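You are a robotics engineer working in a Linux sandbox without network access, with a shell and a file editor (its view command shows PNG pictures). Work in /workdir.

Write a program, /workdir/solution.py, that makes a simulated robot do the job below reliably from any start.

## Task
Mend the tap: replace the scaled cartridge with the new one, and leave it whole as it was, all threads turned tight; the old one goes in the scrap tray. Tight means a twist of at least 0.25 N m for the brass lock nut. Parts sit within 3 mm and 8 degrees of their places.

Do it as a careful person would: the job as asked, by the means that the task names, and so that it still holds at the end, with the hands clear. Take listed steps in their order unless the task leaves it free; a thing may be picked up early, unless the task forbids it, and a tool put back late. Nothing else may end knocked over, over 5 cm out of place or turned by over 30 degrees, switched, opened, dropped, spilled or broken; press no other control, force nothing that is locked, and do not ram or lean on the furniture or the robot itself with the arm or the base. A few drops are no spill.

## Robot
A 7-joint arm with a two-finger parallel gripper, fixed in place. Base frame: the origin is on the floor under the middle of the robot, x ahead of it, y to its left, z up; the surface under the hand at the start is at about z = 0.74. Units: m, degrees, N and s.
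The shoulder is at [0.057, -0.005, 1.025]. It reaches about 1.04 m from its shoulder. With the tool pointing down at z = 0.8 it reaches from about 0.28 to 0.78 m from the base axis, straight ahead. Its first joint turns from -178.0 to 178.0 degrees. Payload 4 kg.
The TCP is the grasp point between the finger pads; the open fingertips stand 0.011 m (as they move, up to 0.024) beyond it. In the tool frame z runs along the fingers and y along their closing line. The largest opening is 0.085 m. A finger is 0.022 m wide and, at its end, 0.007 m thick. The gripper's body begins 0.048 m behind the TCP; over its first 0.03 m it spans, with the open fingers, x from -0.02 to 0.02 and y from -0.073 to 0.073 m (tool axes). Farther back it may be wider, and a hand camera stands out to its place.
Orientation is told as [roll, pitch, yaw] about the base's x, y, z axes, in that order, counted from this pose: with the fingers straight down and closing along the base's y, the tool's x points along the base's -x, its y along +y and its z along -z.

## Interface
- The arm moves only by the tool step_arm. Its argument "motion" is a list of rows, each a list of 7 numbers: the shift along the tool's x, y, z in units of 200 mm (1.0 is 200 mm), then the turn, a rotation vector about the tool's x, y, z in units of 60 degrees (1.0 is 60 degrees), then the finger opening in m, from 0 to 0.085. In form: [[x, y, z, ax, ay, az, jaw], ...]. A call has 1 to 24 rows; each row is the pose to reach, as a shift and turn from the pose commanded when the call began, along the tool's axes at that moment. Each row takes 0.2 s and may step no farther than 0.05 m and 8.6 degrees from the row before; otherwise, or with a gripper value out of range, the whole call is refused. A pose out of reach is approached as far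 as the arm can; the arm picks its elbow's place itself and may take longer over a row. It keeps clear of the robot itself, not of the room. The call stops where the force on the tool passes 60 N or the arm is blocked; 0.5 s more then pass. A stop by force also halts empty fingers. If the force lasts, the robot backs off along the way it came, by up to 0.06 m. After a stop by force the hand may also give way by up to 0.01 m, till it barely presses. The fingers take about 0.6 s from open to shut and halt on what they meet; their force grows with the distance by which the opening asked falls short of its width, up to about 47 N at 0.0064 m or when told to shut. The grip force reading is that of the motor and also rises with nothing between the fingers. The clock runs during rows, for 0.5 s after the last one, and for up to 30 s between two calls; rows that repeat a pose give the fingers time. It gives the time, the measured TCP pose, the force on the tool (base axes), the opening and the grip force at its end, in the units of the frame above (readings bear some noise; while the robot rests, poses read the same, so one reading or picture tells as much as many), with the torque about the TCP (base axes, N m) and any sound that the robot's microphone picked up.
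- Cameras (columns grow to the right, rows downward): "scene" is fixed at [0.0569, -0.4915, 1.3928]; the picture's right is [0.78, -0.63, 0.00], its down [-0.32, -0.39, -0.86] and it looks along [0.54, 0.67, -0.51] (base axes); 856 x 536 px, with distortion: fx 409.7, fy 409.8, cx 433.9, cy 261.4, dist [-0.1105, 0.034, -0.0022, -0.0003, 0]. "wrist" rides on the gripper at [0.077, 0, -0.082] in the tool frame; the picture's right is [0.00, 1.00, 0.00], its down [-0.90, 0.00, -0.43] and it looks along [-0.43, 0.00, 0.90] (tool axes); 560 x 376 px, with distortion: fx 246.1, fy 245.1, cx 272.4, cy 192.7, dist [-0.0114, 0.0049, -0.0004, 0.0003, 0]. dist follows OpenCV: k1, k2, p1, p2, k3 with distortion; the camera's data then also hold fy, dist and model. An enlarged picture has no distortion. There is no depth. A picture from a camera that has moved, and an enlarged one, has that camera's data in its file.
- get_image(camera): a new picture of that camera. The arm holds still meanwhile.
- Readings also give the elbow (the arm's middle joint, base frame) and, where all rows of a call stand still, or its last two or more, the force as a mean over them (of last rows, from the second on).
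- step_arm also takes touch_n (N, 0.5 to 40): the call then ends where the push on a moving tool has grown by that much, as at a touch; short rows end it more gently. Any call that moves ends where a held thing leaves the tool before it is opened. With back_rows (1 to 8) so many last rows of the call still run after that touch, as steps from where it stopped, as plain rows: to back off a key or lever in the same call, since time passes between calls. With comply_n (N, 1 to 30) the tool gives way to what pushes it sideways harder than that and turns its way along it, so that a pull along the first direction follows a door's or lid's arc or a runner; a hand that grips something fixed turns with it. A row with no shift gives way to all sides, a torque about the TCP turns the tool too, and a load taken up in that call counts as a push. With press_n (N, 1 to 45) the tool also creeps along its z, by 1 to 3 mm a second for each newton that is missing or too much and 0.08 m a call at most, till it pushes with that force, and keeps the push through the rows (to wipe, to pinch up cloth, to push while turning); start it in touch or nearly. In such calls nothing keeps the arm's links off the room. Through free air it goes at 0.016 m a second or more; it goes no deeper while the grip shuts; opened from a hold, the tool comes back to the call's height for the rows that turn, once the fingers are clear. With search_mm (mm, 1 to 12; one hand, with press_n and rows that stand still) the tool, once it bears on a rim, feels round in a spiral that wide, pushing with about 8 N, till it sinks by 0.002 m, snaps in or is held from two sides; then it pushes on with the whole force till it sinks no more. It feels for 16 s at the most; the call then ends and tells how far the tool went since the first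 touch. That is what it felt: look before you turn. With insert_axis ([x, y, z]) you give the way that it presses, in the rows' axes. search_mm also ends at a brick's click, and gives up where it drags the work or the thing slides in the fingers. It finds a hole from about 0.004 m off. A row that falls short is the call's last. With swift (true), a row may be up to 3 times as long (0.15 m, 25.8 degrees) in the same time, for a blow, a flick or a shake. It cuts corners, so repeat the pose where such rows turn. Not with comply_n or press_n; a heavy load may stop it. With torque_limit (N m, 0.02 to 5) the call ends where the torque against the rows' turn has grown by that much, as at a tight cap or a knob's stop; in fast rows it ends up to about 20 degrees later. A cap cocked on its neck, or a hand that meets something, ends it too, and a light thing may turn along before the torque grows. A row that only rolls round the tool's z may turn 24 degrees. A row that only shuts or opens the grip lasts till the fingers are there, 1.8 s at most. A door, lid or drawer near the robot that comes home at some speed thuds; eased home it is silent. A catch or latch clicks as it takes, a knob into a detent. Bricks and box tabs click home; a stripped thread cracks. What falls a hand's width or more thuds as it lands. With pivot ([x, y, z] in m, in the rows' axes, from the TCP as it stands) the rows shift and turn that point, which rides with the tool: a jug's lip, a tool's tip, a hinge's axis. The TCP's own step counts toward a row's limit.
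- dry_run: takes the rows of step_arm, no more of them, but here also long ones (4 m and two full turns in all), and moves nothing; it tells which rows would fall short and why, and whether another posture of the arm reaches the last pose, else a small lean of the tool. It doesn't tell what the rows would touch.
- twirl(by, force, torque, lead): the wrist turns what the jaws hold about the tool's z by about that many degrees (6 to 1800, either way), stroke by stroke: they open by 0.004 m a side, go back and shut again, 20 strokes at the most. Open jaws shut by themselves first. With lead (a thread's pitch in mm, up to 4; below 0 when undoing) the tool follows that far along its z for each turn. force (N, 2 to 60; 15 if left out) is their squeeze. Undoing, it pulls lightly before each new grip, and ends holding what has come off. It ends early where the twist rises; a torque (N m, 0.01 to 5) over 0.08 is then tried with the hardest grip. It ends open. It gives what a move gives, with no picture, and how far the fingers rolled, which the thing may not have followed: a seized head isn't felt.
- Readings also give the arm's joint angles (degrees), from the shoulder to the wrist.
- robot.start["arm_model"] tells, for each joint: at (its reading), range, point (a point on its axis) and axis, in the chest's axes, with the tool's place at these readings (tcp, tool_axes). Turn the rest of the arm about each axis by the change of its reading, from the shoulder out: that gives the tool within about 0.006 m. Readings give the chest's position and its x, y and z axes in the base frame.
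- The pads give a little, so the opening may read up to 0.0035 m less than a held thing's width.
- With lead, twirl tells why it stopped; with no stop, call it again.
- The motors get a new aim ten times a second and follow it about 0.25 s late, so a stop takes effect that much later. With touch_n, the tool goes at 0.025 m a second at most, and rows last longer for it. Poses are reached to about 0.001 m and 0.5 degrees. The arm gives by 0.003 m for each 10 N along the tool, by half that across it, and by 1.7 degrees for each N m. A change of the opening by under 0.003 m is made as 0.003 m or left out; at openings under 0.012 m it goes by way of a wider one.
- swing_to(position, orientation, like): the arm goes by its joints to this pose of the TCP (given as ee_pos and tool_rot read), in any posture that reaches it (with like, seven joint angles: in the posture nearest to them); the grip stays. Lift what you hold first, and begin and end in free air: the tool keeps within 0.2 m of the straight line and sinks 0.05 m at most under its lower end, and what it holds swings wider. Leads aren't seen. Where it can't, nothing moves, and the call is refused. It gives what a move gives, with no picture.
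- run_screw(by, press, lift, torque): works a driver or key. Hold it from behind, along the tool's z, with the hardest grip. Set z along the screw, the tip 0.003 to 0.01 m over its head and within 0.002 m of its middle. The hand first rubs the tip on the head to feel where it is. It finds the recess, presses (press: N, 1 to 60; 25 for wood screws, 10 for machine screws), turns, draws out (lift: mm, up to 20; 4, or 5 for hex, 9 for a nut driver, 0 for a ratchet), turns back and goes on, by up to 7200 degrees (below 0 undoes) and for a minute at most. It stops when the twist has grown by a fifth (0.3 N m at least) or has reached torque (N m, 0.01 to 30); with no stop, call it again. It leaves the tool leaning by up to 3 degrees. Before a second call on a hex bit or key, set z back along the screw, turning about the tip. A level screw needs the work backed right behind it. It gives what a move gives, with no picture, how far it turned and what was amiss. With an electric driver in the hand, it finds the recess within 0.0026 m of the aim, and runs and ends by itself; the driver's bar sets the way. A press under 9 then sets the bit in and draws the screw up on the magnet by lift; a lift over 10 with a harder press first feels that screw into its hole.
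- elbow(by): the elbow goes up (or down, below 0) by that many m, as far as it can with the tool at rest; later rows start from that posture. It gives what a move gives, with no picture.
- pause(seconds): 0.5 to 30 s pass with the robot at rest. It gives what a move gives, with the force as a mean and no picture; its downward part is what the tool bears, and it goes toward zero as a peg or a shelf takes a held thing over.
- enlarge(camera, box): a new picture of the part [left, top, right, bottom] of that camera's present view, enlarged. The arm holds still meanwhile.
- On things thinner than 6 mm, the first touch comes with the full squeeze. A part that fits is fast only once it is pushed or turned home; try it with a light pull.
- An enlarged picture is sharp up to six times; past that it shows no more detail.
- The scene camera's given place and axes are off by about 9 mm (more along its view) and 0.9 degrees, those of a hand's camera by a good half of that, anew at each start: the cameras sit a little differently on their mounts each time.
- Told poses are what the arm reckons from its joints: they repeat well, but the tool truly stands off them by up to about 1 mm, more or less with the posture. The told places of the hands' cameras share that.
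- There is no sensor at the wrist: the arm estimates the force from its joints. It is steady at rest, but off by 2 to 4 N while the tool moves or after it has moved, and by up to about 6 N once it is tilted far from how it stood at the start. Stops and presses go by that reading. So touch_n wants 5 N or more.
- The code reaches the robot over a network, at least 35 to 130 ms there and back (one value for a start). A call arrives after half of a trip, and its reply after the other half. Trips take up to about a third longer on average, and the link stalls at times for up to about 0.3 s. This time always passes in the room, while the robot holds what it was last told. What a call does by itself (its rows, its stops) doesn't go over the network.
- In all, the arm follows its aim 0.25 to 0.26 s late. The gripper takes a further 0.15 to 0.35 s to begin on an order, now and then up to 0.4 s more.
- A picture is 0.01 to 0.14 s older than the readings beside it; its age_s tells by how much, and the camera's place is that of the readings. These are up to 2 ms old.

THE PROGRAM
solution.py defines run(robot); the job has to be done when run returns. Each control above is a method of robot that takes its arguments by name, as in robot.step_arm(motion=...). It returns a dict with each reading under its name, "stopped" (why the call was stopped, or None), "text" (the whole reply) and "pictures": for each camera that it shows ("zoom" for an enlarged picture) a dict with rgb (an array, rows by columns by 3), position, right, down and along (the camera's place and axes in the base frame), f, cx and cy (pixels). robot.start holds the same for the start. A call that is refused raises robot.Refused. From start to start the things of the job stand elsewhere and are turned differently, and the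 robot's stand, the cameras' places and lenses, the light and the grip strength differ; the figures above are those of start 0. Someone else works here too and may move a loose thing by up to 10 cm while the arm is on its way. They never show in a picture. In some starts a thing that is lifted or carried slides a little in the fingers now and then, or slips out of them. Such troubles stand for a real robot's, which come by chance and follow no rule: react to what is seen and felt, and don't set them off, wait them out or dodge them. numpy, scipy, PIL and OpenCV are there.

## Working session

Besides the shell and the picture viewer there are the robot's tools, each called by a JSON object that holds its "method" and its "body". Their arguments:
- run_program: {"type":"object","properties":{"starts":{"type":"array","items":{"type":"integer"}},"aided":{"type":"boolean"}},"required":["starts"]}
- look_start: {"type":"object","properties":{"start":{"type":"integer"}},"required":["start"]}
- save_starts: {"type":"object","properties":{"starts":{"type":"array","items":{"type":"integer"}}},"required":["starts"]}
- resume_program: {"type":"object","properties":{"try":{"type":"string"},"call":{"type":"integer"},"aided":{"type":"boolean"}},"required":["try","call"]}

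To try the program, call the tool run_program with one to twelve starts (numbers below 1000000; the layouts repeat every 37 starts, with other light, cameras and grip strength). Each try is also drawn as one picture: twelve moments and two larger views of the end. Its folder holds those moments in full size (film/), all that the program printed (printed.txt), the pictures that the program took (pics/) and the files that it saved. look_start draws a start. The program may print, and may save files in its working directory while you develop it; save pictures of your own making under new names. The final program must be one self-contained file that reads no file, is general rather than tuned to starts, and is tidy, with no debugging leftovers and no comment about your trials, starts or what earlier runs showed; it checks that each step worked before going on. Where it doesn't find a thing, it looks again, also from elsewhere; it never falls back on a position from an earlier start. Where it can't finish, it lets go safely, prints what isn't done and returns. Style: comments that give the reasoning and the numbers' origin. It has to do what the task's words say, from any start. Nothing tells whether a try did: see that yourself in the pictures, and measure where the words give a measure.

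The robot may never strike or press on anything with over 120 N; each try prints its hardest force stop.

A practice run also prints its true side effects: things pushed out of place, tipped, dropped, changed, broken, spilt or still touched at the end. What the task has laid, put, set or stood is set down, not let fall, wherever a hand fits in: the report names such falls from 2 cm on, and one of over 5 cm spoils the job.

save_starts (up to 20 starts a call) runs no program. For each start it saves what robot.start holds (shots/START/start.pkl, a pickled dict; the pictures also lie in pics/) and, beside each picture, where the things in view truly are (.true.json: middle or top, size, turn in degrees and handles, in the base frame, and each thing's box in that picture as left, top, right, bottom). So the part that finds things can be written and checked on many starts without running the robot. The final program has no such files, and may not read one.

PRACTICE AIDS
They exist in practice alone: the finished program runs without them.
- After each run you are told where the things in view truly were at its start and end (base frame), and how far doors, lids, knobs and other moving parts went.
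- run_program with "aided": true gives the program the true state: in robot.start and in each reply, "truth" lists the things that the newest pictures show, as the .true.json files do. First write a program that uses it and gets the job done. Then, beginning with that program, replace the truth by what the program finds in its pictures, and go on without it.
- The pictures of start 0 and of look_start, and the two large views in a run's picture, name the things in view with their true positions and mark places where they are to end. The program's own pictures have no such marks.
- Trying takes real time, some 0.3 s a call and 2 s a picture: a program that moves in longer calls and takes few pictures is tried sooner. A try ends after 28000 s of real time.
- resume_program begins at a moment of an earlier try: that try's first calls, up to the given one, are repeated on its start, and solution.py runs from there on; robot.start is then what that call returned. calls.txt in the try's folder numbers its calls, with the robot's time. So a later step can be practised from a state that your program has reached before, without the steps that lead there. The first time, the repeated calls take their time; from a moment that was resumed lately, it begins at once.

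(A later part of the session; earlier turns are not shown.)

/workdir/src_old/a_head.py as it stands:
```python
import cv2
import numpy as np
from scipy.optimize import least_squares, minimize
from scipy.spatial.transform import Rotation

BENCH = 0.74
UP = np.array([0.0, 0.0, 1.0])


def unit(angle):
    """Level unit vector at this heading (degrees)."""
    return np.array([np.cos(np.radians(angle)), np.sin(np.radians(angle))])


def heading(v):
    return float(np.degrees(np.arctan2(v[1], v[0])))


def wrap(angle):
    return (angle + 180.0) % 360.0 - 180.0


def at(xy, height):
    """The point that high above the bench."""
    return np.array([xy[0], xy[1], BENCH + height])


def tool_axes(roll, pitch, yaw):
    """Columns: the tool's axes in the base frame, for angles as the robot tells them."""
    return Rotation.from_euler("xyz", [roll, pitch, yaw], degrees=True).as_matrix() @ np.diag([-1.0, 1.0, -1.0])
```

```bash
        return PARTS[name].span + 0.018

    def grip(self, name, pose):
        """Shuts the fingers, and checks by their opening that they hold the part."""
        self.arm.to(jaw=0.0).wait(1)
        self.go()
        if abs(self.arm.reading["opening"] - PARTS[name].width) > 0.0035:
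            self.release(name)
            raise Setback(f"the fingers didn't find the {name}")
        self.held, self.in_hand = name, np.linalg.inv(tool_frame(self.arm.reading)) @ pose
        self.in_hand[1, 3] = 0.0
        self.places.pop(name, None)

    def release(self, name, pose=None):
        self.held = None
        if pose is not None:
            self.places[name] = pose
        self.arm.to(jaw=self.opening_for(name)).wait(1)
        self.go()

    def rise(self, by, step=0.02):
        self.arm.to(self.raised(self.arm.pose(), self.arm.pos[2] + by), step=step)
        self.go()

    def reach_down(self, tool):
        """The last of the way to a grasp, by touch."""
        self.arm.to(tool, step=0.01).wait(1)
        if self.go(touch_n=7):
            raise Setback("the fingers met something on the way down")

    def regard(self):
        """Looks how the held part lies in the fingers. It can only slide along the pads and swing between them."""
        part, tool = PARTS[self.held], tool_frame(self.arm.reading)
        pivot = frame((0.011 - reach_of_tips(part.width)) * UP)
        view = self.zoom(moved(tool @ self.in_hand, (part.low + 0.008) * UP), 0.1)
        best = (0.0, self.in_hand)
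        for swings in ([0], range(-120, 121, 12)):
            for swing, slide in itertools.product(swings, (0.0, 0.005, 0.01)):
                pose = tool @ frame(-slide * UP) @ pivot @ frame(pitch=swing) @ np.linalg.inv(pivot) @ self.in_hand
                pose = refine([view], part.shape, pose, [0, 1, 2, 4], tool[:3, :3])
                share, length = match([view], part.shape, pose)
                best = max(best, (share * min(1.0, length / 150), np.linalg.inv(tool) @ pose), key=lambda b: b[0])
            if best[0] > 0.33:
                break
        change = np.linalg.inv(self.in_hand) @ best[1]
        self.note(view, best, change)
        # The picture tells the place to 1 mm and the tilt to 2 degrees; the grasp itself was surer than that.
        if best[0] > 0.25 and (np.linalg.norm(change[:3, 3]) > 0.0025 or tilt_of(change) > 4):
            self.in_hand = best[1]
            self.in_hand[1, 3] = 0.0

    def lean(self):
        """By how much the held part's axis is pitched in the tool's frame."""
        return heading((self.in_hand[2, 2], self.in_hand[0, 2]))

    def spots(self):
        """Free places in front of the tap, where the arm is at ease: those with 0.11 m round them first, nearest first."""
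        middle = self.arm.bearing(self.tap[:3, 3])
        places = np.array([self.arm.shoulder[:2] + r * unit(middle + a) for r in np.arange(0.38, 0.6, 0.025) for a in range(-54, 55, 3)])
        free = self.inland[1][self.inland[0].cells(places)]
        for shape, pose in self.things():
            outline = moved(pose, shape.filling)[:, :2]
            free = np.minimum(free, np.linalg.norm(places[:, None] - outline, axis=2).min(axis=1))
        order = np.argsort(np.linalg.norm(places - self.tap[:2, 3], axis=1) + 10 * np.maximum(0.11 - free, 0))
        return places[order][:40]

    def placing(self, spots, pitches, twists):
        """The first tool pose that has room and sets the held part on one of the spots, or None."""
        name, shape = self.held, PARTS[self.held].shape
        for pitch, xy, twist in itertools.product(pitches, spots, twists):
            pose = frame((0, 0, 0), self.arm.bearing(xy) + twist, pitch) @ self.in_hand
            corners = moved(pose, shape.corners)
            middle = corners[corners[:, 2].argmin(), :2] - 0.06 * unit(heading(np.cross(pose[:3, 1], UP))) \
                if name == "lever" and tilt_of(pose) > 20 else (corners.min(axis=0) + corners.max(axis=0))[:2] / 2
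            pose = shape.resting(shifted(pose, at(xy - middle, 0)), self.level(xy))
            tool = pose @ np.linalg.inv(self.in_hand)
            if self.room(tool, PARTS[name].width) > 0.004 and self.fits(tool, self.opening_for(name)):
                return tool
        return None

    def touch_down(self, tool):
        """Lowers the held part till it bears, and checks that this is where it should."""
        self.travel(self.raised(tool, tool[2, 3] + 0.035))
        self.arm.to(shifted(tool, 0.012 * UP), step=0.015).to(shifted(tool, -0.015 * UP), step=0.005)
        if not self.go(touch_n=6) or self.arm.here()[2] > tool[2, 3] + 0.014:
            self.rise(0.03)
            raise Setback(f"the {self.held} didn't come to rest where it should")
        return tool_frame(self.arm.reading) @ self.in_hand

    def roll_flat(self, pose):
        """With the lever's tip on the bench, the hub goes down in an arc about it and swings between the pads."""
        tool, corners = self.arm.pose(), moved(pose, LEVER.corners)
        tip, pivot = corners[corners[:, 2].argmin()], (0.011 - reach_of_tips(0.042)) * UP
        angle, (yaw, pitch, _) = tilt_of(pose) - 20, self.arm.angles
        for share in np.linspace(0, 1, 3 + int(angle / 5)):
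            swing = frame(tip)
            swing[:3, :3] = Rotation.from_rotvec(-share * angle * pose[:3, 1], degrees=True).as_matrix()
            swing = swing @ frame(-tip)
            upright = frame((0, 0, 0), yaw, pitch * (1 - share))
            # 2 mm deeper gives the tip about 4 N to grip the bench with.
            self.arm.to(shifted(upright, moved(swing @ tool, pivot) - moved(upright, pivot) - 0.002 * UP))
        self.go()
        return swing @ pose

    def park(self):
        """Sets the held part down on a free place, as near to upright as the hand can lean: 40 degrees toward
        the camera or 65 away from it. A round part that is upside down goes on its side and is gripped anew."""
        name, lean = self.held, self.lean()
        twists = sorted(range(60, 301, 30), key=lambda t: abs(t - 180) if name == "lever" else abs(t - self.arm.twist(self.arm.pose())))
        if name == "lever":
            arm_ahead = self.in_hand[1, 1] > 0
            pitches = [np.clip(-lean, -low, high) for low, high in ((40, 65), (30, 45))]
            pitches = [-50 if arm_ahead else 65] + pitches if abs(lean) > 100 else pitches
            twists = twists if arm_ahead else [60, 300, 90, 270]
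        else:
            pitches = [p for p in (wrap(rest - lean) for rest in (0, 90, -90, 180)) if -42 < p < 67]
        tool = self.placing(self.spots(), pitches, twists)
        if tool is None:
            raise Setback(f"there is no room to set the {name} down")
        pose = self.touch_down(tool)
        if name == "lever" and tilt_of(pose) > 22:
            pose = self.roll_flat(pose)
        if PARTS[name].rests is ROUND and abs(tilt_of(pose) - 90) < 10:
            # It would roll along the closing line, so the fingers stay round it while the hand leans over.
            self.held = None
            self.arm.to(jaw=PARTS[name].width + 0.007).wait(1)
            self.go()
            upward = pose[:3, 2] @ frame(yaw=self.arm.angles[0])[:3, 0] > 0
            self.arm.to(grasp(PARTS[name], pose, self.arm.angles[0], 55 if upward else -35), turn=6.0).wait(1)
            self.go()
            self.grip(name, pose)
            self.rise(0.04)
            return self.park()
        self.release(name, pose)
        return self.rise(0.05)

    def grasps(self, name, pose):
        """The ways to take a loose part, the best first."""
        part, outward = PARTS[name], self.arm.bearing(pose[:3, 3]) + 180
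        upright = tilt_of(pose) < 30
        if name == "lever" or 30 < tilt_of(pose) < 150:
            line = pose[:3, 1] if name == "lever" else np.cross(UP, pose[:3, 2])
            yaws = [heading(line) - 90, heading(line) + 90]
        else:
            yaws = [outward + turn for turn in sorted(range(-135, 136, 15), key=abs)]
        ways = []
        for yaw in yaws:
            lean = heading((pose[2, 2], pose[:2, 2] @ unit(yaw)))
            if upright or name == OLD:
                # Leaning the hand toward the base adds to its reach.
                pitches = [(lean if upright else 0) + more for more in (0, 15, 30, 45, -20)]
            else:
                pitches = [p for p in (55, -35, 62, -40, 50, -28) if abs(lean) > 135 or (lean > 0) == (p > 0)]
            for rank, pitch in enumerate(pitches):
                tool = grasp(part, pose, yaw, pitch)
                usable = name == OLD or self.at_seat(name, np.linalg.inv(tool) @ pose) is not None
                ways.append((rank + 2.5 * (not usable), len(ways), tool))
        return [way[2] for way in sorted(ways, key=lambda way: way[:2])]

    def at_seat(self, name, in_hand):
        """The tool's pose that seats a part held like this, or None if the hand would be askew or out of its range."""
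        if tilt_of(in_hand) > 3.5 or abs(in_hand[0, 3]) > 0.004:
            return None
        tool = self.seat(name) @ np.linalg.inv(in_hand)
        if PARTS[name].rests is ROUND:
            twist = 325 if name == "nut" else 180
            spin = self.arm.bearing(self.tap[:3, 3]) + twist - heading(tool[:, 0])
            return self.seat(name) @ frame(yaw=spin) @ np.linalg.inv(in_hand)
        return tool if 42 < self.arm.twist(tool) < 318 else None

    def pick(self, name, view):
        """Takes up a part that the view has just shown."""
        part, pose, opening = PARTS[name], self.places[name], self.opening_for(name)
        tool = next((t for gap in (0.007, 0.003) for t in self.grasps(name, pose) if self.fits(t, opening, gap)), None)
        if tool is None:
            raise Setback(f"the hand has no room to take the {name}")
        top = moved(pose, part.shape.corners)[:, 2].max()
        rise = top + 0.012 - moved(tool, hand_points(opening))[:, 2].min()
        self.travel(self.raised(tool, tool[2, 3] + rise), opening)
        # A second look from here tells whether it is still there, and from another side where exactly.
        close = self.zoom(moved(pose, 0.02 * UP), 0.11)
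        now = refine([view, close], part.shape, pose, [0, 1, 5], reaches=(2, 1.2, 0.8, 0.6))
        self.note(close, match([close], part.shape, now), np.linalg.inv(pose) @ now)
        if match([close], part.shape, now)[0] < 0.22:
            raise Setback(f"the {name} is no longer where it was")
        turn = wrap(heading(now[:, 1]) - heading(pose[:, 1])) if name == "lever" else 0.0
        yaw, pitch, _ = self.arm.state(tool)[3:]
        self.reach_down(grasp(part, now, yaw + turn, pitch))
        self.grip(name, now)
        self.rise(0.03)


# ---------------------------------------------------------------------------------------------------- the job

class Job(Hands):
    """The steps of the repair. Each one starts from whatever state an earlier attempt has left."""

    def strain(self, sign, limit, done):
        """Pulls (1) or pushes (-1) ever harder, up to a limit in N, till done() says so. The arm is a spring of
        2 N/mm or less upward, and stiffer across, where it is eased by 0.12 mm for each N that it feels."""
        arm = self.arm
        for _ in range(10):
            force = arm.force()
            missing = limit + sign * force[2]
            if missing < 2:
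                return False
            arm.to(arm.pos + np.r_[force[:2] * 0.12 * MM, sign * np.clip(missing / 2.2, 2, 11) * MM], step=0.004).wait(2)
            self.go()
            if done():
                return True
        return False

    def grip_on_tap(self, name, twist):
        """Grips a part on the tap. The fingers draw the hand to the tap's axis, which corrects its place along their line."""
        arm, part, seat = self.arm, PARTS[name], self.seat(name)
        yaw = heading(seat[:, 0]) if name == "lever" else arm.bearing(seat[:3, 3]) + twist
        tool = grasp(part, seat, yaw, 0)
        self.travel(self.raised(tool, seat[2, 3] + part.shape.corners[:, 2].max() + 0.04), self.opening_for(name))
        self.reach_down(tool)
        try:
            self.grip(name, seat)
        except Setback:
            self.places.pop(name, None)
            raise
        self.centre()

    def centre(self):
        line = np.r_[unit(self.arm.angles[0] + 90), 0]
        shift = 0.7 * line * (line @ (self.arm.here() - self.tap[:3, 3]))
        self.move_tap(shifted(self.tap, shift))
        self.arm.to(np.r_[self.tap[:2, 3], self.arm.pos[2]])

    def regrip_nut(self, twist, turned):
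        """Lets go of the nut, turns back to this twist and grips again; 'turned' is how far it is from tight."""
        arm = self.arm
        pose = shifted(self.seat("nut"), np.clip(turned, 0, THREAD) / 360 * PITCH * UP)
        arm.to(np.r_[self.tap[:2, 3], arm.here()[2]])
        self.release("nut", pose)
        arm.to(grasp(PARTS["nut"], pose, arm.bearing(arm.pos) + twist, 0), turn=22.0).wait(1)
        self.go()
        self.grip("nut", pose)
        self.centre()

    def unscrew(self):
        """Strokes of 290 degrees under a pull of about 7 N, till the nut follows the pull."""
        arm = self.arm
        for stroke in range(1, 7):
            low = arm.here()[2]
            arm.to(np.r_[self.tap[:2, 3], low + 0.004]).to(yaw=arm.bearing(arm.pos) + 325, turn=22.0)
            self.go()
            if arm.here()[2] > low + 0.003:
                arm.to(np.r_[self.tap[:2, 3], low + 0.009], step=0.003).wait(1)
                self.go()
                if arm.here()[2] > low + 0.007:
                    return True
            self.regrip_nut(35, 290 * stroke)
        return False

    def screw(self):
        """Strokes under a light push till the twist rises. Tells whether that came at the thread's end and stayed."""
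        arm, turned = self.arm, 0.0
        while turned < THREAD + 450:
            start = arm.angles[0]
            end = arm.bearing(arm.pos) + 35
            arm.to(np.r_[self.tap[:2, 3], arm.here()[2] - 0.003])
            self.go()
            # Fast rows overshoot a stop, so the last of the thread is taken slowly.
            arm.to(yaw=np.clip(start - (THREAD - 70 - turned), end, start), turn=22.0).to(yaw=end, turn=5.0)
            stopped = self.go(torque_limit=TIGHT)
            turned += start - arm.angles[0]
            if stopped:
                # A true stop comes again at once; the reading's noise does not.
                start = arm.angles[0]
                arm.to(yaw=start - 12, turn=1.5).wait(1)
                if self.go(torque_limit=TIGHT):
                    return turned > THREAD - 120
                turned += 12
            self.regrip_nut(325, THREAD - turned)
        return False

    def lift_off(self, name):
        """Frees a part from the tap and lifts it clear."""
        arm, part = self.arm, PARTS[name]
        self.grip_on_tap(name, {"shroud": 90, "nut": 35}.get(name, 180))
        low = arm.here()[2]
        if not (self.unscrew() if name == "nut" else self.strain(1, 45, lambda: arm.here()[2] > low + 0.008)):
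            arm.to(np.r_[self.tap[:2, 3], arm.here()[2]])
            self.release(name, self.seat(name))
            raise Setback(f"the {name} doesn't come off")
        self.lift_clear()

    def lift_clear(self):
        arm, part = self.arm, PARTS[self.held]
        arm.to(np.r_[self.tap[:2, 3], max(arm.here()[2], BENCH + part.entry + 0.008 - self.in_hand[2, 3])], step=0.01).wait(1)
        self.go()
        self.regard()

    def locate(self, name):
        """Gives a picture of a loose part. One that isn't on the bench may have fallen back onto the tap."""
        if self.on_tap(name):
            return None
        view = self.find(name)
        if not view:
            self.places[name] = self.seat(name)
        return view

    def take_off(self, name):
        if not self.locate(name):
            self.lift_off(name)
            self.park()

    def scrap(self):
        """Puts the old cartridge into the tray, and looks that it is in."""
        view = self.locate(OLD)
        if view and self.in_tray():
            return
        if view:
            self.pick(OLD, view)
            self.regard()
        else:
            self.lift_off(OLD)
        if not self.see_tray():
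            raise Setback("the scrap tray is nowhere to be seen")
        spots = [moved(self.tray, (x, y, 0))[:2] for x, y in ((0, 0), (0.03, 0), (-0.03, 0), (0, 0.015), (0, -0.015))]
        flat = min((wrap(rest - self.lean()) for rest in (0, 90, -90)), key=abs)
        twists = sorted(range(60, 301, 30), key=lambda t: abs(t - 180))
        # For a far tray the hand leans; up to 30 degrees the cartridge drops back onto its foot.
        tool = self.placing(spots, [flat + more for more in (0, 8, 16, 24, 32)], twists)
        if tool is None:
            raise Setback("the hand can't reach into the tray")
        self.release(OLD, self.touch_down(tool))
        self.rise(0.05)
        if not (self.find(OLD) and self.in_tray()):
            raise Setback("the old cartridge isn't in the tray")

    def see_tray(self):
        if self.tray is not None:
            self.hover(self.tray[:2, 3] - 0.03 * unit(self.arm.bearing(self.tray[:3, 3])), (0.27, 0.31, 0.35))
            if self.spot_tray([self.look()]):
                return True
        return any(self.spot_tray([self.view_from(station)]) for station in self.stations)

    def in_tray(self):
        """Checked against a new picture, since someone may have moved the tray."""
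        self.spot_tray([self.look()])
        return all(self.level(moved(self.places[OLD], height * UP)[:2]) == TRAY_FLOOR for height in (0.0, 0.06))

    def lower_onto_tap(self, name, tool):
        """Lowers the part by touch. On a rim it feels round for the hole, and then turns a little for key or square."""
        arm = self.arm

        def high():
            # The nut stays on top of its thread, and the push fits stop up to 4 mm above their seats.
            return arm.here()[2] - tool[2, 3] > (0.0075 if name == "nut" else 0.0055)

        arm.to(shifted(tool, -0.004 * UP), step=0.005)
        self.go(touch_n=7)
        if high():
            arm.wait(3)
            self.go(press_n=10, search_mm=3)
            arm.sync()
        if high() and name in (NEW, "lever"):
            yaw = arm.angles[0]
            for turn in (6, -6):
                if high():
                    arm.to(arm.here() - 0.005 * UP).to(yaw=yaw + turn, turn=2.0).to(yaw=yaw, turn=3.0)
                    arm.to(np.r_[arm.pos[:2], tool[2, 3] - 0.003], step=0.005)
                    self.go(touch_n=7)
        if high():
            self.lift_clear()
            raise Setback(f"the {name} doesn't go on")

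    def press_home(self, name):
        """Smooth pads slide at 25 N, so the fingertips press from above. Tells whether the part is home."""
        arm = self.arm
        # Shut fingers meet the hub or the stem; 30 mm apart they meet the shroud beside its hole.
        opening, top, limit = {"lever": (0.0, 0.027, 50), "shroud": (0.03, 0.0317, 50), NEW: (0.0, 0.0705, 15)}[name]
        tool = frame(moved(self.seat(name), (top + reach_of_tips(opening)) * UP), arm.angles[0])
        arm.to(shifted(tool, 0.014 * UP), step=0.015).wait(1)
        self.go()
        arm.to(jaw=opening).wait(1)
        self.go()
        arm.to(shifted(tool, -0.004 * UP), step=0.004)
        touched = self.go(touch_n=6)
        snapped = "snap" in arm.heard or (touched and self.strain(-1, limit, lambda: "snap" in arm.heard))
        arm.to(np.r_[self.tap[:2, 3], arm.here()[2] - 0.002], step=0.01).wait(1)
        self.go()
        excess = arm.here()[2] - tool[2, 3]
        self.note(None, (name, 'press', snapped, excess), None)
        arm.to(shifted(tool, 0.02 * UP), step=0.015)
        self.go()
        return touched and abs(excess) < 0.0028 and (snapped or name == NEW or self.holds_fast(name))

    def holds_fast(self, name):
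        """A light pull of about 6 N, which a part that is only stuck on follows."""
        arm = self.arm
        self.grip_on_tap(name, 180)
        low = arm.here()[2]
        loose = self.strain(1, 7, lambda: arm.here()[2] > low + 0.0015)
        arm.to(np.r_[self.tap[:2, 3], low], step=0.004)
        self.release(name, self.seat(name))
        return not loose

    def put_on(self, name):
        arm, part = self.arm, PARTS[name]
        for _ in range(5):
            view = self.locate(name)
            if view:
                self.pick(name, view)
                self.regard()
            else:
                self.lift_off(name)
            tool = self.at_seat(name, self.in_hand) if view else None
            if tool is not None:
                self.travel(self.raised(tool, tool[2, 3] + part.entry - part.seat + 0.013))
                self.regard()
                tool = self.at_seat(name, self.in_hand)
            if tool is not None:
                break
            self.park()
        else:
            raise Setback(f"the {name} can't be brought square into the fingers")
        # Nut and shroud pass the stem with 8 mm to spare, so they need to feel only from the neck down.
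        arm.to(shifted(tool, (0.034 if part.rests is ROUND else part.entry - part.seat + 0.004) * UP), step=0.01).wait(2)
        self.go()
        self.lower_onto_tap(name, tool)
        done = self.screw() if name == "nut" else "snap" in arm.heard
        self.release(name, self.seat(name))
        if name != "nut":
            done = self.press_home(name) or done
        self.rise(0.03)
        if not done:
            raise Setback(f"the {name} isn't home")

    def inspect(self):
        """Clears the hand away and checks from above that the lever sits as it did."""
        self.travel(self.stations[-1], 0.085)
        view = self.zoom(moved(self.seat("lever"), (0.035, 0, 0.02)), 0.15)
        pose = refine([view], LEVER, self.seat("lever"), [0, 1, 5])
        off = np.linalg.inv(self.seat("lever")) @ pose
        self.note(view, match([view], LEVER, pose), off)
        if match([view], LEVER, pose)[0] < 0.25 or np.linalg.norm(off[:3, 3]) > 0.003 or abs(heading(off[:, 0])) > 6:
            raise Setback("the lever doesn't sit as it did")

    def recover(self):
        """Brings the hand back to free air, empty."""
        arm = self.arm
        arm.queue = []
        arm.sync()
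        if self.held:
            pose = tool_frame(arm.reading) @ self.in_hand
            if np.linalg.norm(pose[:3, 3] - self.seat(self.held)[:3, 3]) > 0.008:
                self.rise(0.02)
                self.regard()
                return self.park()
            self.release(self.held, self.seat(self.held))
        return self.rise(0.05)

    def attempt(self, step, *names):
        for _ in range(5):
            try:
                step(*names)
                return True
            except Setback as setback:
                print(f"Setback: {setback}.")
            for _ in range(3):
                try:
                    self.recover()
                    break
                except Setback as setback:
                    print(f"Setback: {setback}.")
        return False

    def note(self, view, score, change):
        pass

    def mend(self):
        steps = [("find the tap", self.survey)]
        steps += [(f"take the {name} off", self.take_off, name) for name in ("lever", "shroud", "nut")]
        steps += [("put the old cartridge in the tray", self.scrap)]
        steps += [(f"put the {name} on", self.put_on, name) for name in (NEW, "nut", "shroud", "lever")]
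        steps += [("check the tap", self.inspect)]
        for index, (_, *step) in enumerate(steps):
            if not self.attempt(*step):
                print("Not done: " + "; ".join(left[0] for left in steps[index:]) + ".")
                return
        print("The tap is mended, and the old cartridge is in the tray.")


E
python3 - <<'E'
s=open('/workdir/src/b_things.py').read()
s=s.replace('''OLD, NEW = "old cartridge", "new cartridge"
''','''OLD, NEW = "old cartridge", "new cartridge"

# The nut's thread: three turns of 1.5 mm. The task's 0.25 N m plus the 0.2 N m by which the torque reading may err.
THREAD, PITCH, TIGHT = 1080.0, 0.0015, 0.45
''')
open('/workdir/src/b_things.py','w').write(s)
s=open('/workdir/dev/log.py').read()
s=s.replace("'<module>','send')","'<module>','send','go','attempt','mend','travel','view_from','<listcomp>','<genexpr>')")
s=s.replace("            s.keep(r,","            if name=='dry_run': s.say(s.n,'dry',r['text'][:90]); return r\n            s.keep(r,")
open('/workdir/dev/log.py','w').write(s)
E
cat > dev/main.py <<'E'
def _a(p): return np.round(Rotation.from_matrix(p[:3,:3]).as_euler('xyz',degrees=True),1).tolist()
def _m(p,z=0): return np.round((p[:3,3]-[0,0,z])*1000,1).tolist()
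def spy_on(robot):
    import builtins
    spy=Spy(robot); g=globals(); bf=g['best_fit']
    def best(views,shape,*a,**k):
        p,s=bf(views,shape,*a,**k); nm=[n for n,v in g.items() if v is shape][0]
        spy.say('   fit',nm,round(s,2),*((_m(p,BENCH),_a(p),int(match(views,shape,p)[1])) if p is not None else ())); return p,s
    g['best_fit']=best
    def note(self,view,score,change):
        f=sys._getframe(1).f_code.co_name
        spy.say('   note',f,[round(float(x),4) if isinstance(x,(float,np.floating)) else x for x in score if np.ndim(x)==0],*((_m(change),_a(change)) if change is not None else ()))
        if self.held and spy.truth: spy.tell({OLD:'scaled'}.get(self.held,self.held))
    Job.note=note
    def pr(*a): spy.say('>>>',*a); builtins.print(f'[{spy.n}]',*a)
    g['print']=pr
    run_=Arm.run
    return spy
def keep_state(job,spy):
    """State after every attempt, for resumed runs."""
    att=job.attempt
    def attempt(*a):
        r=att(*a); spy.say('=== done',a[0].__name__,*a[1:],r,'tap',_m(job.tap,BENCH) if job.tap is not None else None)
        st={k:v for k,v in job.__dict__.items() if k not in('robot','arm','attempt')}
        if a[0].__name__=='survey':
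            for v in job.at_start+[x[0] for x in job.camera.seen]: v.found_edges=None
            pickle.dump(st,open('state_survey.pkl','wb')); spy.say('   leaflet',job.leaflet is not None and (_m(job.leaflet,BENCH),_a(job.leaflet)),'cam',_m(job.camera.error),_a(job.camera.error))
        pickle.dump({k:st[k] for k in('tap','tray','places','held','in_hand')},open(f'state_{spy.n:03d}.pkl','wb'))
        return r
    job.attempt=attempt
E
cat > dev/full.py <<'E'
def run(robot):
    spy=spy_on(robot); job=Job(spy); keep_state(job,spy); job.mend()
E
cat > dev/t_survey.py <<'E'
class Fake:
    def __init__(s,st): s.start=st
for k in (0,4,11,18,20,21,23,24,27,28,32,33):
    t0=time.time(); R=Run(f'013_start{k}',(2,4,6,8,10)); st=dict(load(f'shots/{k}/start.pkl'),pictures=R.start['pictures'])
    B=Job(Fake(st)); B.camera=R.cam; vs=[R.view(n) for n in (0,2,4,6,8,10)]; T={}
    for v in vs: T.update(v.truth)
    taps=[B.spot_tap(v) for v in vs[:2]]; tt=np.array(T['chrome dome shroud']['centre'][:2])
    B.tap=[t for t in taps+[B.spot_tap(vs[2])] if t is not None][0]
    z=R.view(11); p,sh=best_fit([z],WHOLE_TAP,[B.tap@frame(yaw=t) for t in(-3,0,3)],0.03,[0,1,5]); B.tap=p
    B.map_bench(vs); B.spot_tray(vs[2:]); L=B.blue_leads(vs[2:]); lf=T.get('mixer tap leaflet')
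    le=None
    if lf and B.leaflet is not None:
        y=lf['yaw']-90; le=np.round(moved(np.linalg.inv(frame(at(np.array(lf['centre'][:2])+0.0965*unit(y),0),y)),B.leaflet[:3,3])[:2]*1000),round(wrap(ang(B.leaflet)[2]-y))
    tr=T['scrap tray']; tc=np.array(tr.get('top',tr.get('centre'))[:2])
    print(k,[t is not None for t in taps],'tap',np.round((p[:2,3]-tt)*1000,1),round(wrap(ang(p)[2],90),1),round(sh,2),'tray',B.tray is not None and (np.round((B.tray[:2,3]-tc)*1000),round(wrap(ang(B.tray)[2]-tr['yaw'],180))),'blue',[int(np.linalg.norm(l-T['new cartridge']['centre'][:2])*1000) for l in L],'leaf',B.leaflet is not None,le,'inland',np.round(B.inland[1][B.inland[0].cells(moved(B.tap,[[0.1,0,0],[0.3,0,0],[0.2,0.3,0],[0.2,-0.3,0]])[:,:2])],2),round(time.time()-t0),flush=True)
E
dev/x.sh dev/t_survey.py 2>&1 | tail -20
```

```text
0 [False, True] tap [-0.9 -0.4] 0.0 0.51 tray (array([ 1., -2.]), 1) blue [4] leaf True None inland [0.35 0.22 0.25 0.3 ] 9
4 [False, True] tap [-0.2  0.8] 0.1 0.61 tray (array([0., 2.]), 0) blue [2] leaf True (array([ -3., -11.]), 0) inland [0.35 0.24 0.18 0.2 ] 9
11 [True, True] tap [-1.3  1. ] 0.2 0.53 tray (array([-1.,  4.]), 0) blue [4] leaf True (array([-3., -9.]), 1) inland [0.28 0.13 0.23 0.21] 10
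18 [True, True] tap [-1.6 -0.3] -0.2 0.6 tray (array([ 1., -0.]), -2) blue [] leaf True (array([-0., -8.]), 0) inland [0.28 0.13 0.21 0.24] 10
20 [True, True] tap [-2.1 -0.9] 0.2 0.57 tray (array([-2., -6.]), -2) blue [2] leaf True (array([ 2., -7.]), 1) inland [0.31 0.11 0.2  0.21] 10
21 [True, True] tap [-0.1  1.7] 0.0 0.55 tray (array([1., 2.]), 0) blue [3] leaf True None inland [0.33 0.13 0.13 0.16] 10
23 [True, True] tap [-1.1  0. ] -0.2 0.56 tray (array([-1.,  0.]), 0) blue [3] leaf True (array([-1., -3.]), 0) inland [0.29 0.1  0.2  0.23] 10
24 [True, True] tap [-0.7  0.8] 0.1 0.56 tray (array([-0.,  2.]), 1) blue [3] leaf True (array([-2., -5.]), 1) inland [0.29 0.11 0.2  0.21] 9
27 [True, True] tap [-0.1 -1.2] 0.1 0.56 tray (array([ 2., -0.]), -1) blue [5] leaf True (array([-2., -2.]), 1) inland [0.3  0.13 0.2  0.18] 10
28 [True, True] tap [-1.2  0.2] 0.3 0.56 tray (array([-2.,  0.]), 0) blue [] leaf True (array([-2., -2.]), 1) inland [0.34 0.14 0.29 0.28] 10
32 [False, True] tap [-1.6 -1.2] -0.1 0.6 tray (array([-1., -1.]), 0) blue [] leaf True None inland [0.33 0.14 0.2  0.3 ] 7
33 [False, True] tap [-0.4 -0.7] 0.4 0.57 tray (array([0., 1.]), 0) blue [] leaf True None inland [0.3  0.1  0.21 0.2 ] 8
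```

```bash
cd /workdir && wc -l src/*.py && cat src/a_head.py src/b_things.py src/c_view.py
```

```text
  123 src/a_head.py
   74 src/b_things.py
  117 src/c_view.py
   99 src/d_fit.py
   49 src/e_camera.py
   42 src/f_colour.py
   96 src/g_arm.py
  284 src/h_bench.py
  496 src/i_job.py
 1380 total
import itertools
from collections import namedtuple

import cv2
import numpy as np
from scipy.optimize import least_squares
from scipy.spatial import ConvexHull
from scipy.spatial.transform import Rotation

BENCH = 0.74
UP = np.array([0.0, 0.0, 1.0])
MM = 0.001


# ---------------------------------------------------------------------------------------------------- geometry

def unit(angle):
    """Level unit vector at this heading (degrees)."""
    return np.array([np.cos(np.radians(angle)), np.sin(np.radians(angle))])


def heading(v):
    return float(np.degrees(np.arctan2(v[1], v[0])))


def wrap(angle, period=360.0):
    return (angle + period / 2) % period - period / 2


def at(xy, height):
    """The point that high above the bench."""
    return np.array([xy[0], xy[1], BENCH + height])


def frame(pos=(0, 0, 0), yaw=0.0, pitch=0.0, roll=0.0):
    """A pose as a 4 x 4 matrix. A tool's frame has z up the fingers and x away from the camera, so that its
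    angles are those that the robot tells; a part's frame sits in the middle of its foot, with x to its arm or lug."""
    pose = np.eye(4)
    pose[:3, :3] = Rotation.from_euler("xyz", [roll, pitch, yaw], degrees=True).as_matrix()
    pose[:3, 3] = pos
    return pose


def moved(pose, points):
    return np.asarray(points, float) @ pose[:3, :3].T + pose[:3, 3]


def shifted(pose, by):
    return frame(by) @ pose


def tilt_of(pose):
    return float(np.degrees(np.arccos(np.clip(pose[2, 2], -1, 1))))


def drum(*profile, sides=32):
    """Corners of a turned solid, from (radius, height) pairs."""
    angles = np.linspace(0, 2 * np.pi, sides, endpoint=False)
    return np.concatenate([np.c_[r * np.cos(angles), r * np.sin(angles), np.full(sides, z)] for r, z in profile])


def block(xs, ys, zs):
    return np.array(list(itertools.product(xs, ys, zs)), float)


def lattice(xs, ys, zs):
    """Points at most 14 mm apart that fill a box."""
    return block(*(np.linspace(low, high, 2 + int(abs(high - low) / 14)) for low, high in (xs, ys, zs)))


class Shape:
    """A thing made of convex solids, with flat rings (x, y, z, radius, facing up or down) drawn on it. Given in mm."""

    def __init__(self, solids, rings=(), spacing=1.5):
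        self.solids = [corners * MM for corners in solids]
        self.corners = np.concatenate(self.solids)
        self.planes, edges = [], []
        for corners in solids:
            hull = ConvexHull(corners)
            self.planes.append(np.unique(np.round(hull.equations, 5), axis=0) * [1, 1, 1, MM])
            for face, others in enumerate(hull.neighbors):
                for k, other in enumerate(others):
                    left, right = hull.equations[[face, other], :3]
                    if other > face and left @ right < 0.9999:
                        edges.append((*corners[np.delete(hull.simplices[face], k)], left, right, left @ right < 0.87))
        for x, y, z, radius, facing in rings:
            ring = drum((radius, z), sides=32 if radius > 6 else 12) + [x, y, 0]
            edges += [(a, b, facing * UP, facing * UP, True) for a, b in zip(ring, np.roll(ring, 1, axis=0))]
        samples = []
        for a, b, left, right, sharp in edges:
            length = np.linalg.norm(b - a)
            count = max(1, round(length / spacing))
            samples += [np.r_[(a + (b - a) * (i + 0.5) / count) * MM, (b - a) / length, left, right, sharp, length / count]
                        for i in range(count)]
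        self.samples = np.array(samples)
        self.filling = self.samples[::max(1, len(samples) // 300), :3]

    def outline(self, pose, eye):
        """Points on the creases and contours seen from the eye, their directions, and the mm that each stands for."""
        eye = moved(np.linalg.inv(pose), eye)
        rays = eye - self.samples[:, :3]
        left, right = (rays * self.samples[:, 6:9]).sum(axis=1) > 0, (rays * self.samples[:, 9:12]).sum(axis=1) > 0
        seen = self.samples[(left != right) | (left & (self.samples[:, 12] > 0))]
        for planes in self.planes:
            # A ray is blocked if it is inside all of a solid's planes at once; 0.5 mm keeps a solid off its own edges.
            near = seen[:, :3] @ planes[:, :3].T + planes[:, 3] + 0.5 * MM
            far = planes[:, :3] @ eye + planes[:, 3] + 0.5 * MM
            cross = near / (near - far + 1e-12)
            enters = np.where(far < near, cross, 0.0).max(axis=1)
            leaves = np.where(far >= near, cross, 1.0).min(axis=1)
            seen = seen[enters >= leaves]
        return moved(pose, seen[:, :3]), seen[:, 3:6] @ pose[:3, :3].T, seen[:, 13]

    def resting(self, pose, level=0.0):
        """The pose, raised or lowered till the thing just touches the level that high above the bench."""
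        return shifted(pose, (BENCH + level - moved(pose, self.corners)[:, 2].min()) * UP)

    def gap(self, pose, points):
        """How far each point stays off the thing, at least."""
        local = moved(np.linalg.inv(pose), points)
        return np.min([(local @ planes[:, :3].T + planes[:, 3]).max(axis=-1) for planes in self.planes], axis=0)


# ---------------------------------------------------------------------------------------------------- the things
# All sizes are in mm, measured by laying these outlines over enlarged pictures and by feeling with the fingers.

def bar(start, end, width, thick):
    """A bar whose top face runs from start to end, (x, y, z) each, mostly along x."""
    return np.concatenate([block([0], (-width / 2, width / 2), (-thick, 0)) + point for point in (start, end)])


LEVER_SOLIDS = [drum((21, 0), (21, 21.5), (18.3, 26)), bar((12, 0, 21.5), (96, 0, 30.5), 19.5, 8)]
LEVER = Shape(LEVER_SOLIDS, [(8, 4.8, 27.3, 2.6, 1), (8, -4.8, 27.3, 2.6, 1)])
SHROUD = Shape([drum((27.5, 0), (27.5, 18), (26, 23.2), (23, 27.2), (18.5, 30.4), (13.5, 32.3))], [(0, 0, 0, 25.5, -1)])
NUT = Shape([drum((23.2, 0), (23.2, 17.3))], [(0, 0, 17.3, 13, 1), (0, 0, 0, 20, -1)])
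CARTRIDGE = Shape([drum((17.3, 0), (17.3, 36)), drum((12, 36), (12, 51)), block((-4.3, 4.3), (-4.3, 4.3), (51, 70.5)),
                   block((16.5, 20.6), (-4, 4), (27, 34))])

# The tap's frame lies on the bench under its axis, with x to the spout: plate, deck, body, spout and two hoses.
TAP_SOLIDS = [block((-50, 50), (-85, 85), (0, 2.5)), block((-50, 50), (-55, 55), (2.5, 26.5)), drum((27.5, 26.5), (27.5, 105)),
              bar((20, 0, 68), (121, 0, 86), 31, 16), bar((-50, 19.5, 8), (-137, 33, 8), 10, 8), bar((-50, -19.5, 8), (-137, -33, 8), 10, 8)]
BOLTS = [(x, y, 5.5, 9, 1) for x in (-32, 32) for y in (-71, 71)]
TAP = Shape(TAP_SOLIDS + [drum((21, 105), (21, 122))], BOLTS)
WHOLE_TAP = Shape(TAP_SOLIDS + [drum((27.5, 105), (27.5, 123), (21, 137))] + [s + [0, 0, 141] for s in LEVER_SOLIDS], BOLTS)

TRAY = Shape([block((-65, 65), (side * 47, side * 50), (0, 30)) for side in (1, -1)]
             + [block((side * 62, side * 65), (-50, 50), (0, 30)) for side in (1, -1)])
TRAY_FLOOR, DECK = 0.004, 0.0265

# The leaflet leans back from its lower edge, which runs along y; the room behind it counts as taken.
LEAFLET = Shape([np.concatenate([block((-195, 0), (-215, 215), [0]), block((-195, -132), (-215, 215), [268])])], spacing=50)

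PADS = Shape([block((-11, 11), (side * 42.5, side * 49.5), (-10.7, 26.8)) for side in (1, -1)])

# width: where the pads grip; span: what they must open round; seat: its foot's height on the tap; entry: the height
# at which its foot is clear of the tap; low, high: the stretch of its axis that the fingertips may reach;
# rests: the (pitch, roll) in which it can lie. The lever also rests on its tip, and with the hub's side down.
Part = namedtuple("Part", "shape width span seat entry low high rests")
ROUND = [(0, 0), (180, 0), (90, 0)]
PARTS = {
    "lever": Part(LEVER, 0.042, 0.042, 0.141, 0.156, 0.0032, 0.0235, [(0, 0), (17, 0), (-2, 180), (6.7, 90), (6.7, -90)]),
    "shroud": Part(SHROUD, 0.055, 0.055, 0.105, 0.156, 0.0034, 0.022, ROUND),
    "nut": Part(NUT, 0.048, 0.048, 0.108, 0.156, 0.0026, 0.0147, ROUND),
    "old cartridge": Part(CARTRIDGE, 0.024, 0.036, 0.085, 0.122, 0.039, 0.07, [(0, 0), (90, 0)]),
    "new cartridge": Part(CARTRIDGE, 0.024, 0.036, 0.085, 0.122, 0.039, 0.07, [(0, 0), (90, 0)]),
}
OLD, NEW = "old cartridge", "new cartridge"

# The nut's thread: three turns of 1.5 mm. The task's 0.25 N m plus the 0.2 N m by which the torque reading may err.
THREAD, PITCH, TIGHT = 1080.0, 0.0015, 0.45


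def reach_of_tips(opening):
    """How far the fingertips stand beyond the TCP: 11 mm open, 24 mm shut, on the arc of the finger links."""
    return 0.024 - 0.013 * (opening / 0.085) ** 2


def hand_points(opening):
    """Points that fill the fingers, knuckles, palm, camera and wrist, in the tool's frame."""
    pad, tip = opening / MM / 2, reach_of_tips(opening) / MM
    half = np.concatenate([lattice((-11, 11), (pad, pad + 7), (-tip, 37 - tip)), lattice((-14, 14), (pad + 7, pad + 24), (30 - tip, 48)),
                           lattice((-22, 22), (0, 64 + pad / 4), (48, 78)), lattice((-100, -55), (0, 26), (68, 110)),
                           lattice((-92, -50), (0, 48), (150, 195))])
    wrist = drum(*((45 + z / 30, z) for z in range(80, 360, 20)), sides=16)
    return np.concatenate([half, half * [1, -1, 1], wrist]) * MM


def grasp(part, pose, yaw, pitch):
    """The tool's pose to hold a part. The point of the pads that is 11 mm from their tip and from either side lies
    on the part's axis, as deep as their corners may go."""
    tool = frame((0, 0, 0), yaw, pitch)
    along = tool[:3, 2] @ pose[:3, 2]
    corner = 0.011 * (abs(along) + np.sqrt(max(0.0, 1 - along ** 2)))
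    height = part.low + corner if along > -0.1 else part.high - corner
    return shifted(tool, moved(pose, height * UP) + tool[:3, 2] * (reach_of_tips(part.width) - 0.011))


# ---------------------------------------------------------------------------------------------------- pictures

class Grid:
    """A square patch of a level plane: rows run along the base's x, columns along its y."""

    def __init__(self, centre, half, cell):
        self.cell = cell
        self.size = 2 * int(round(half / cell)) + 1
        self.corner = np.array(centre[:2], float) - cell * (self.size // 2)
        self.xy = self.place(np.stack(np.indices((self.size, self.size)), axis=-1))

    def place(self, row_col):
        return self.corner + self.cell * np.asarray(row_col, float)

    def cells(self, xy):
        return tuple(np.clip(np.rint((np.asarray(xy) - self.corner) / self.cell).astype(int), 0, self.size - 1).T)

    def blobs(self, mask, least):
        """The places of the cells of each patch of at least that many square mm, the largest first."""
        count, labels, stats, _ = cv2.connectedComponentsWithStats(mask.astype(np.uint8))
        areas = stats[:, cv2.CC_STAT_AREA] * (self.cell / MM) ** 2
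        return [self.xy[labels == k] for k in np.argsort(-areas) if k > 0 and areas[k] >= least]


def disc(size):
    return cv2.getStructuringElement(cv2.MORPH_ELLIPSE, (size, size))


def tool_frame(reading):
    roll, pitch, yaw = reading["tool_rot"]
    return frame(reading["ee_pos"], yaw, pitch, roll)


def camera_frame(picture):
    pose = frame(picture["position"])
    pose[:3, :3] = Rotation.from_matrix(np.column_stack([picture[k] for k in ("right", "down", "along")])).as_matrix()
    return pose


class View:
    """A picture of the hand camera."""

    def __init__(self, picture, camera, opening):
        self.picture, self.rgb, self.camera, self.opening = picture, picture["rgb"], camera, opening
        self.told = camera_frame(picture)
        self.tool = self.told @ np.linalg.inv(camera.in_tool)
        self.focal = np.array([picture["f"], picture.get("fy", picture["f"])])
        self.centre = np.array([picture["cx"], picture["cy"]])
        self.dist = np.array(picture.get("dist", np.zeros(5)), float)
        self.found_edges = None

    def pose(self):
        return self.told @ self.camera.error

    def eye(self):
        return self.pose()[:3, 3]

    def project(self, points):
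        pose = self.pose()
        local = (np.asarray(points, float) - pose[:3, 3]) @ pose[:3, :3]
        depth = np.maximum(local[..., 2], 1e-3)
        x, y = np.clip(local[..., 0] / depth, -3, 3), np.clip(local[..., 1] / depth, -3, 3)
        k1, k2, p1, p2, k3 = self.dist
        r2 = x * x + y * y
        gain = 1 + r2 * (k1 + r2 * (k2 + r2 * k3))
        bent = np.stack([x * gain + 2 * p1 * x * y + p2 * (r2 + 2 * x * x),
                         y * gain + 2 * p2 * x * y + p1 * (r2 + 2 * y * y)], axis=-1)
        return self.centre + self.focal * bent

    def on_level(self, pixels, height=0.0):
        """Where these pixels' rays meet the level that high above the bench."""
        matrix = np.array([[self.focal[0], 0, self.centre[0]], [0, self.focal[1], self.centre[1]], [0, 0, 1]])
        flat = cv2.undistortPoints(np.asarray(pixels, float).reshape(-1, 1, 2), matrix, self.dist).reshape(-1, 2)
        pose = self.pose()
        rays = np.c_[flat, np.ones(len(flat))] @ pose[:3, :3].T
        return pose[:2, 3] + rays[:, :2] * ((BENCH + height - pose[2, 3]) / rays[:, 2:])

    def flat(self, image, grid, height=0.0):
        """The image, as it lies on the level that high above the bench."""
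        pixels = self.project(np.dstack([grid.xy, np.full(grid.xy.shape[:2], BENCH + height)])).astype(np.float32)
        return cv2.remap(image, pixels[..., 0], pixels[..., 1], cv2.INTER_LINEAR)

    def covered(self, shape, pose):
        """Mask of the pixels that a thing covers."""
        mask = np.zeros(self.rgb.shape[:2], np.uint8)
        for corners in shape.solids:
            cv2.fillConvexPoly(mask, cv2.convexHull(self.project(moved(pose, corners)).astype(np.int32)), 1)
        return mask

    def clear(self, spare=0.007):
        """Mask of the pixels that the hand does not hide, from boxes round its pads, knuckles and palm."""
        mask = np.ones(self.rgb.shape[:2], np.uint8)
        if self.opening is None:
            return mask
        pad, tip, wide = self.opening / 2, reach_of_tips(self.opening) + spare, 0.011 + spare
        for side in (1, -1):
            for x, ys, zs in ((wide, (pad - spare, pad + 0.018 + spare), (-tip, 0.025)),
                              (wide + 0.009, (pad + 0.002 - 2 * spare, 0.08), (0.008, 0.05)), (0.02, (0.0, 0.08), (0.047, 0.06))):
                corners = moved(self.tool, block((-x, x), side * np.array(ys), zs))
                cv2.fillConvexPoly(mask, cv2.convexHull(self.project(corners).astype(np.int32)), 0)
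        return mask

    def edges(self):
        """Per pixel a complex number: its size (0 to 1) tells of a crisp edge, its angle is twice that of the edge's
        normal. Stains, grain and shadows are soft, so the slope at 3 px is taken off the slope at 1 px."""
        if self.found_edges is None:
            tone, slopes = np.sqrt(self.rgb.astype(np.float32) + 8), []
            for sigma in (1.0, 3.0):
                soft = cv2.GaussianBlur(tone, (0, 0), sigma)
                slopes.append(((cv2.Sobel(soft, -1, 1, 0) + 1j * cv2.Sobel(soft, -1, 0, 1)) ** 2).sum(axis=2))
            fine, coarse = np.sqrt(np.abs(slopes))
            crisp, clear = np.maximum(fine - coarse, 0), self.clear(0.002)
            size = crisp / (crisp + 1.5 * np.median(fine) + 0.05) * clear
            self.found_edges = (size * slopes[0] / (fine ** 2 + 1e-9)).astype(np.complex64), clear, crisp
        return self.found_edges
```

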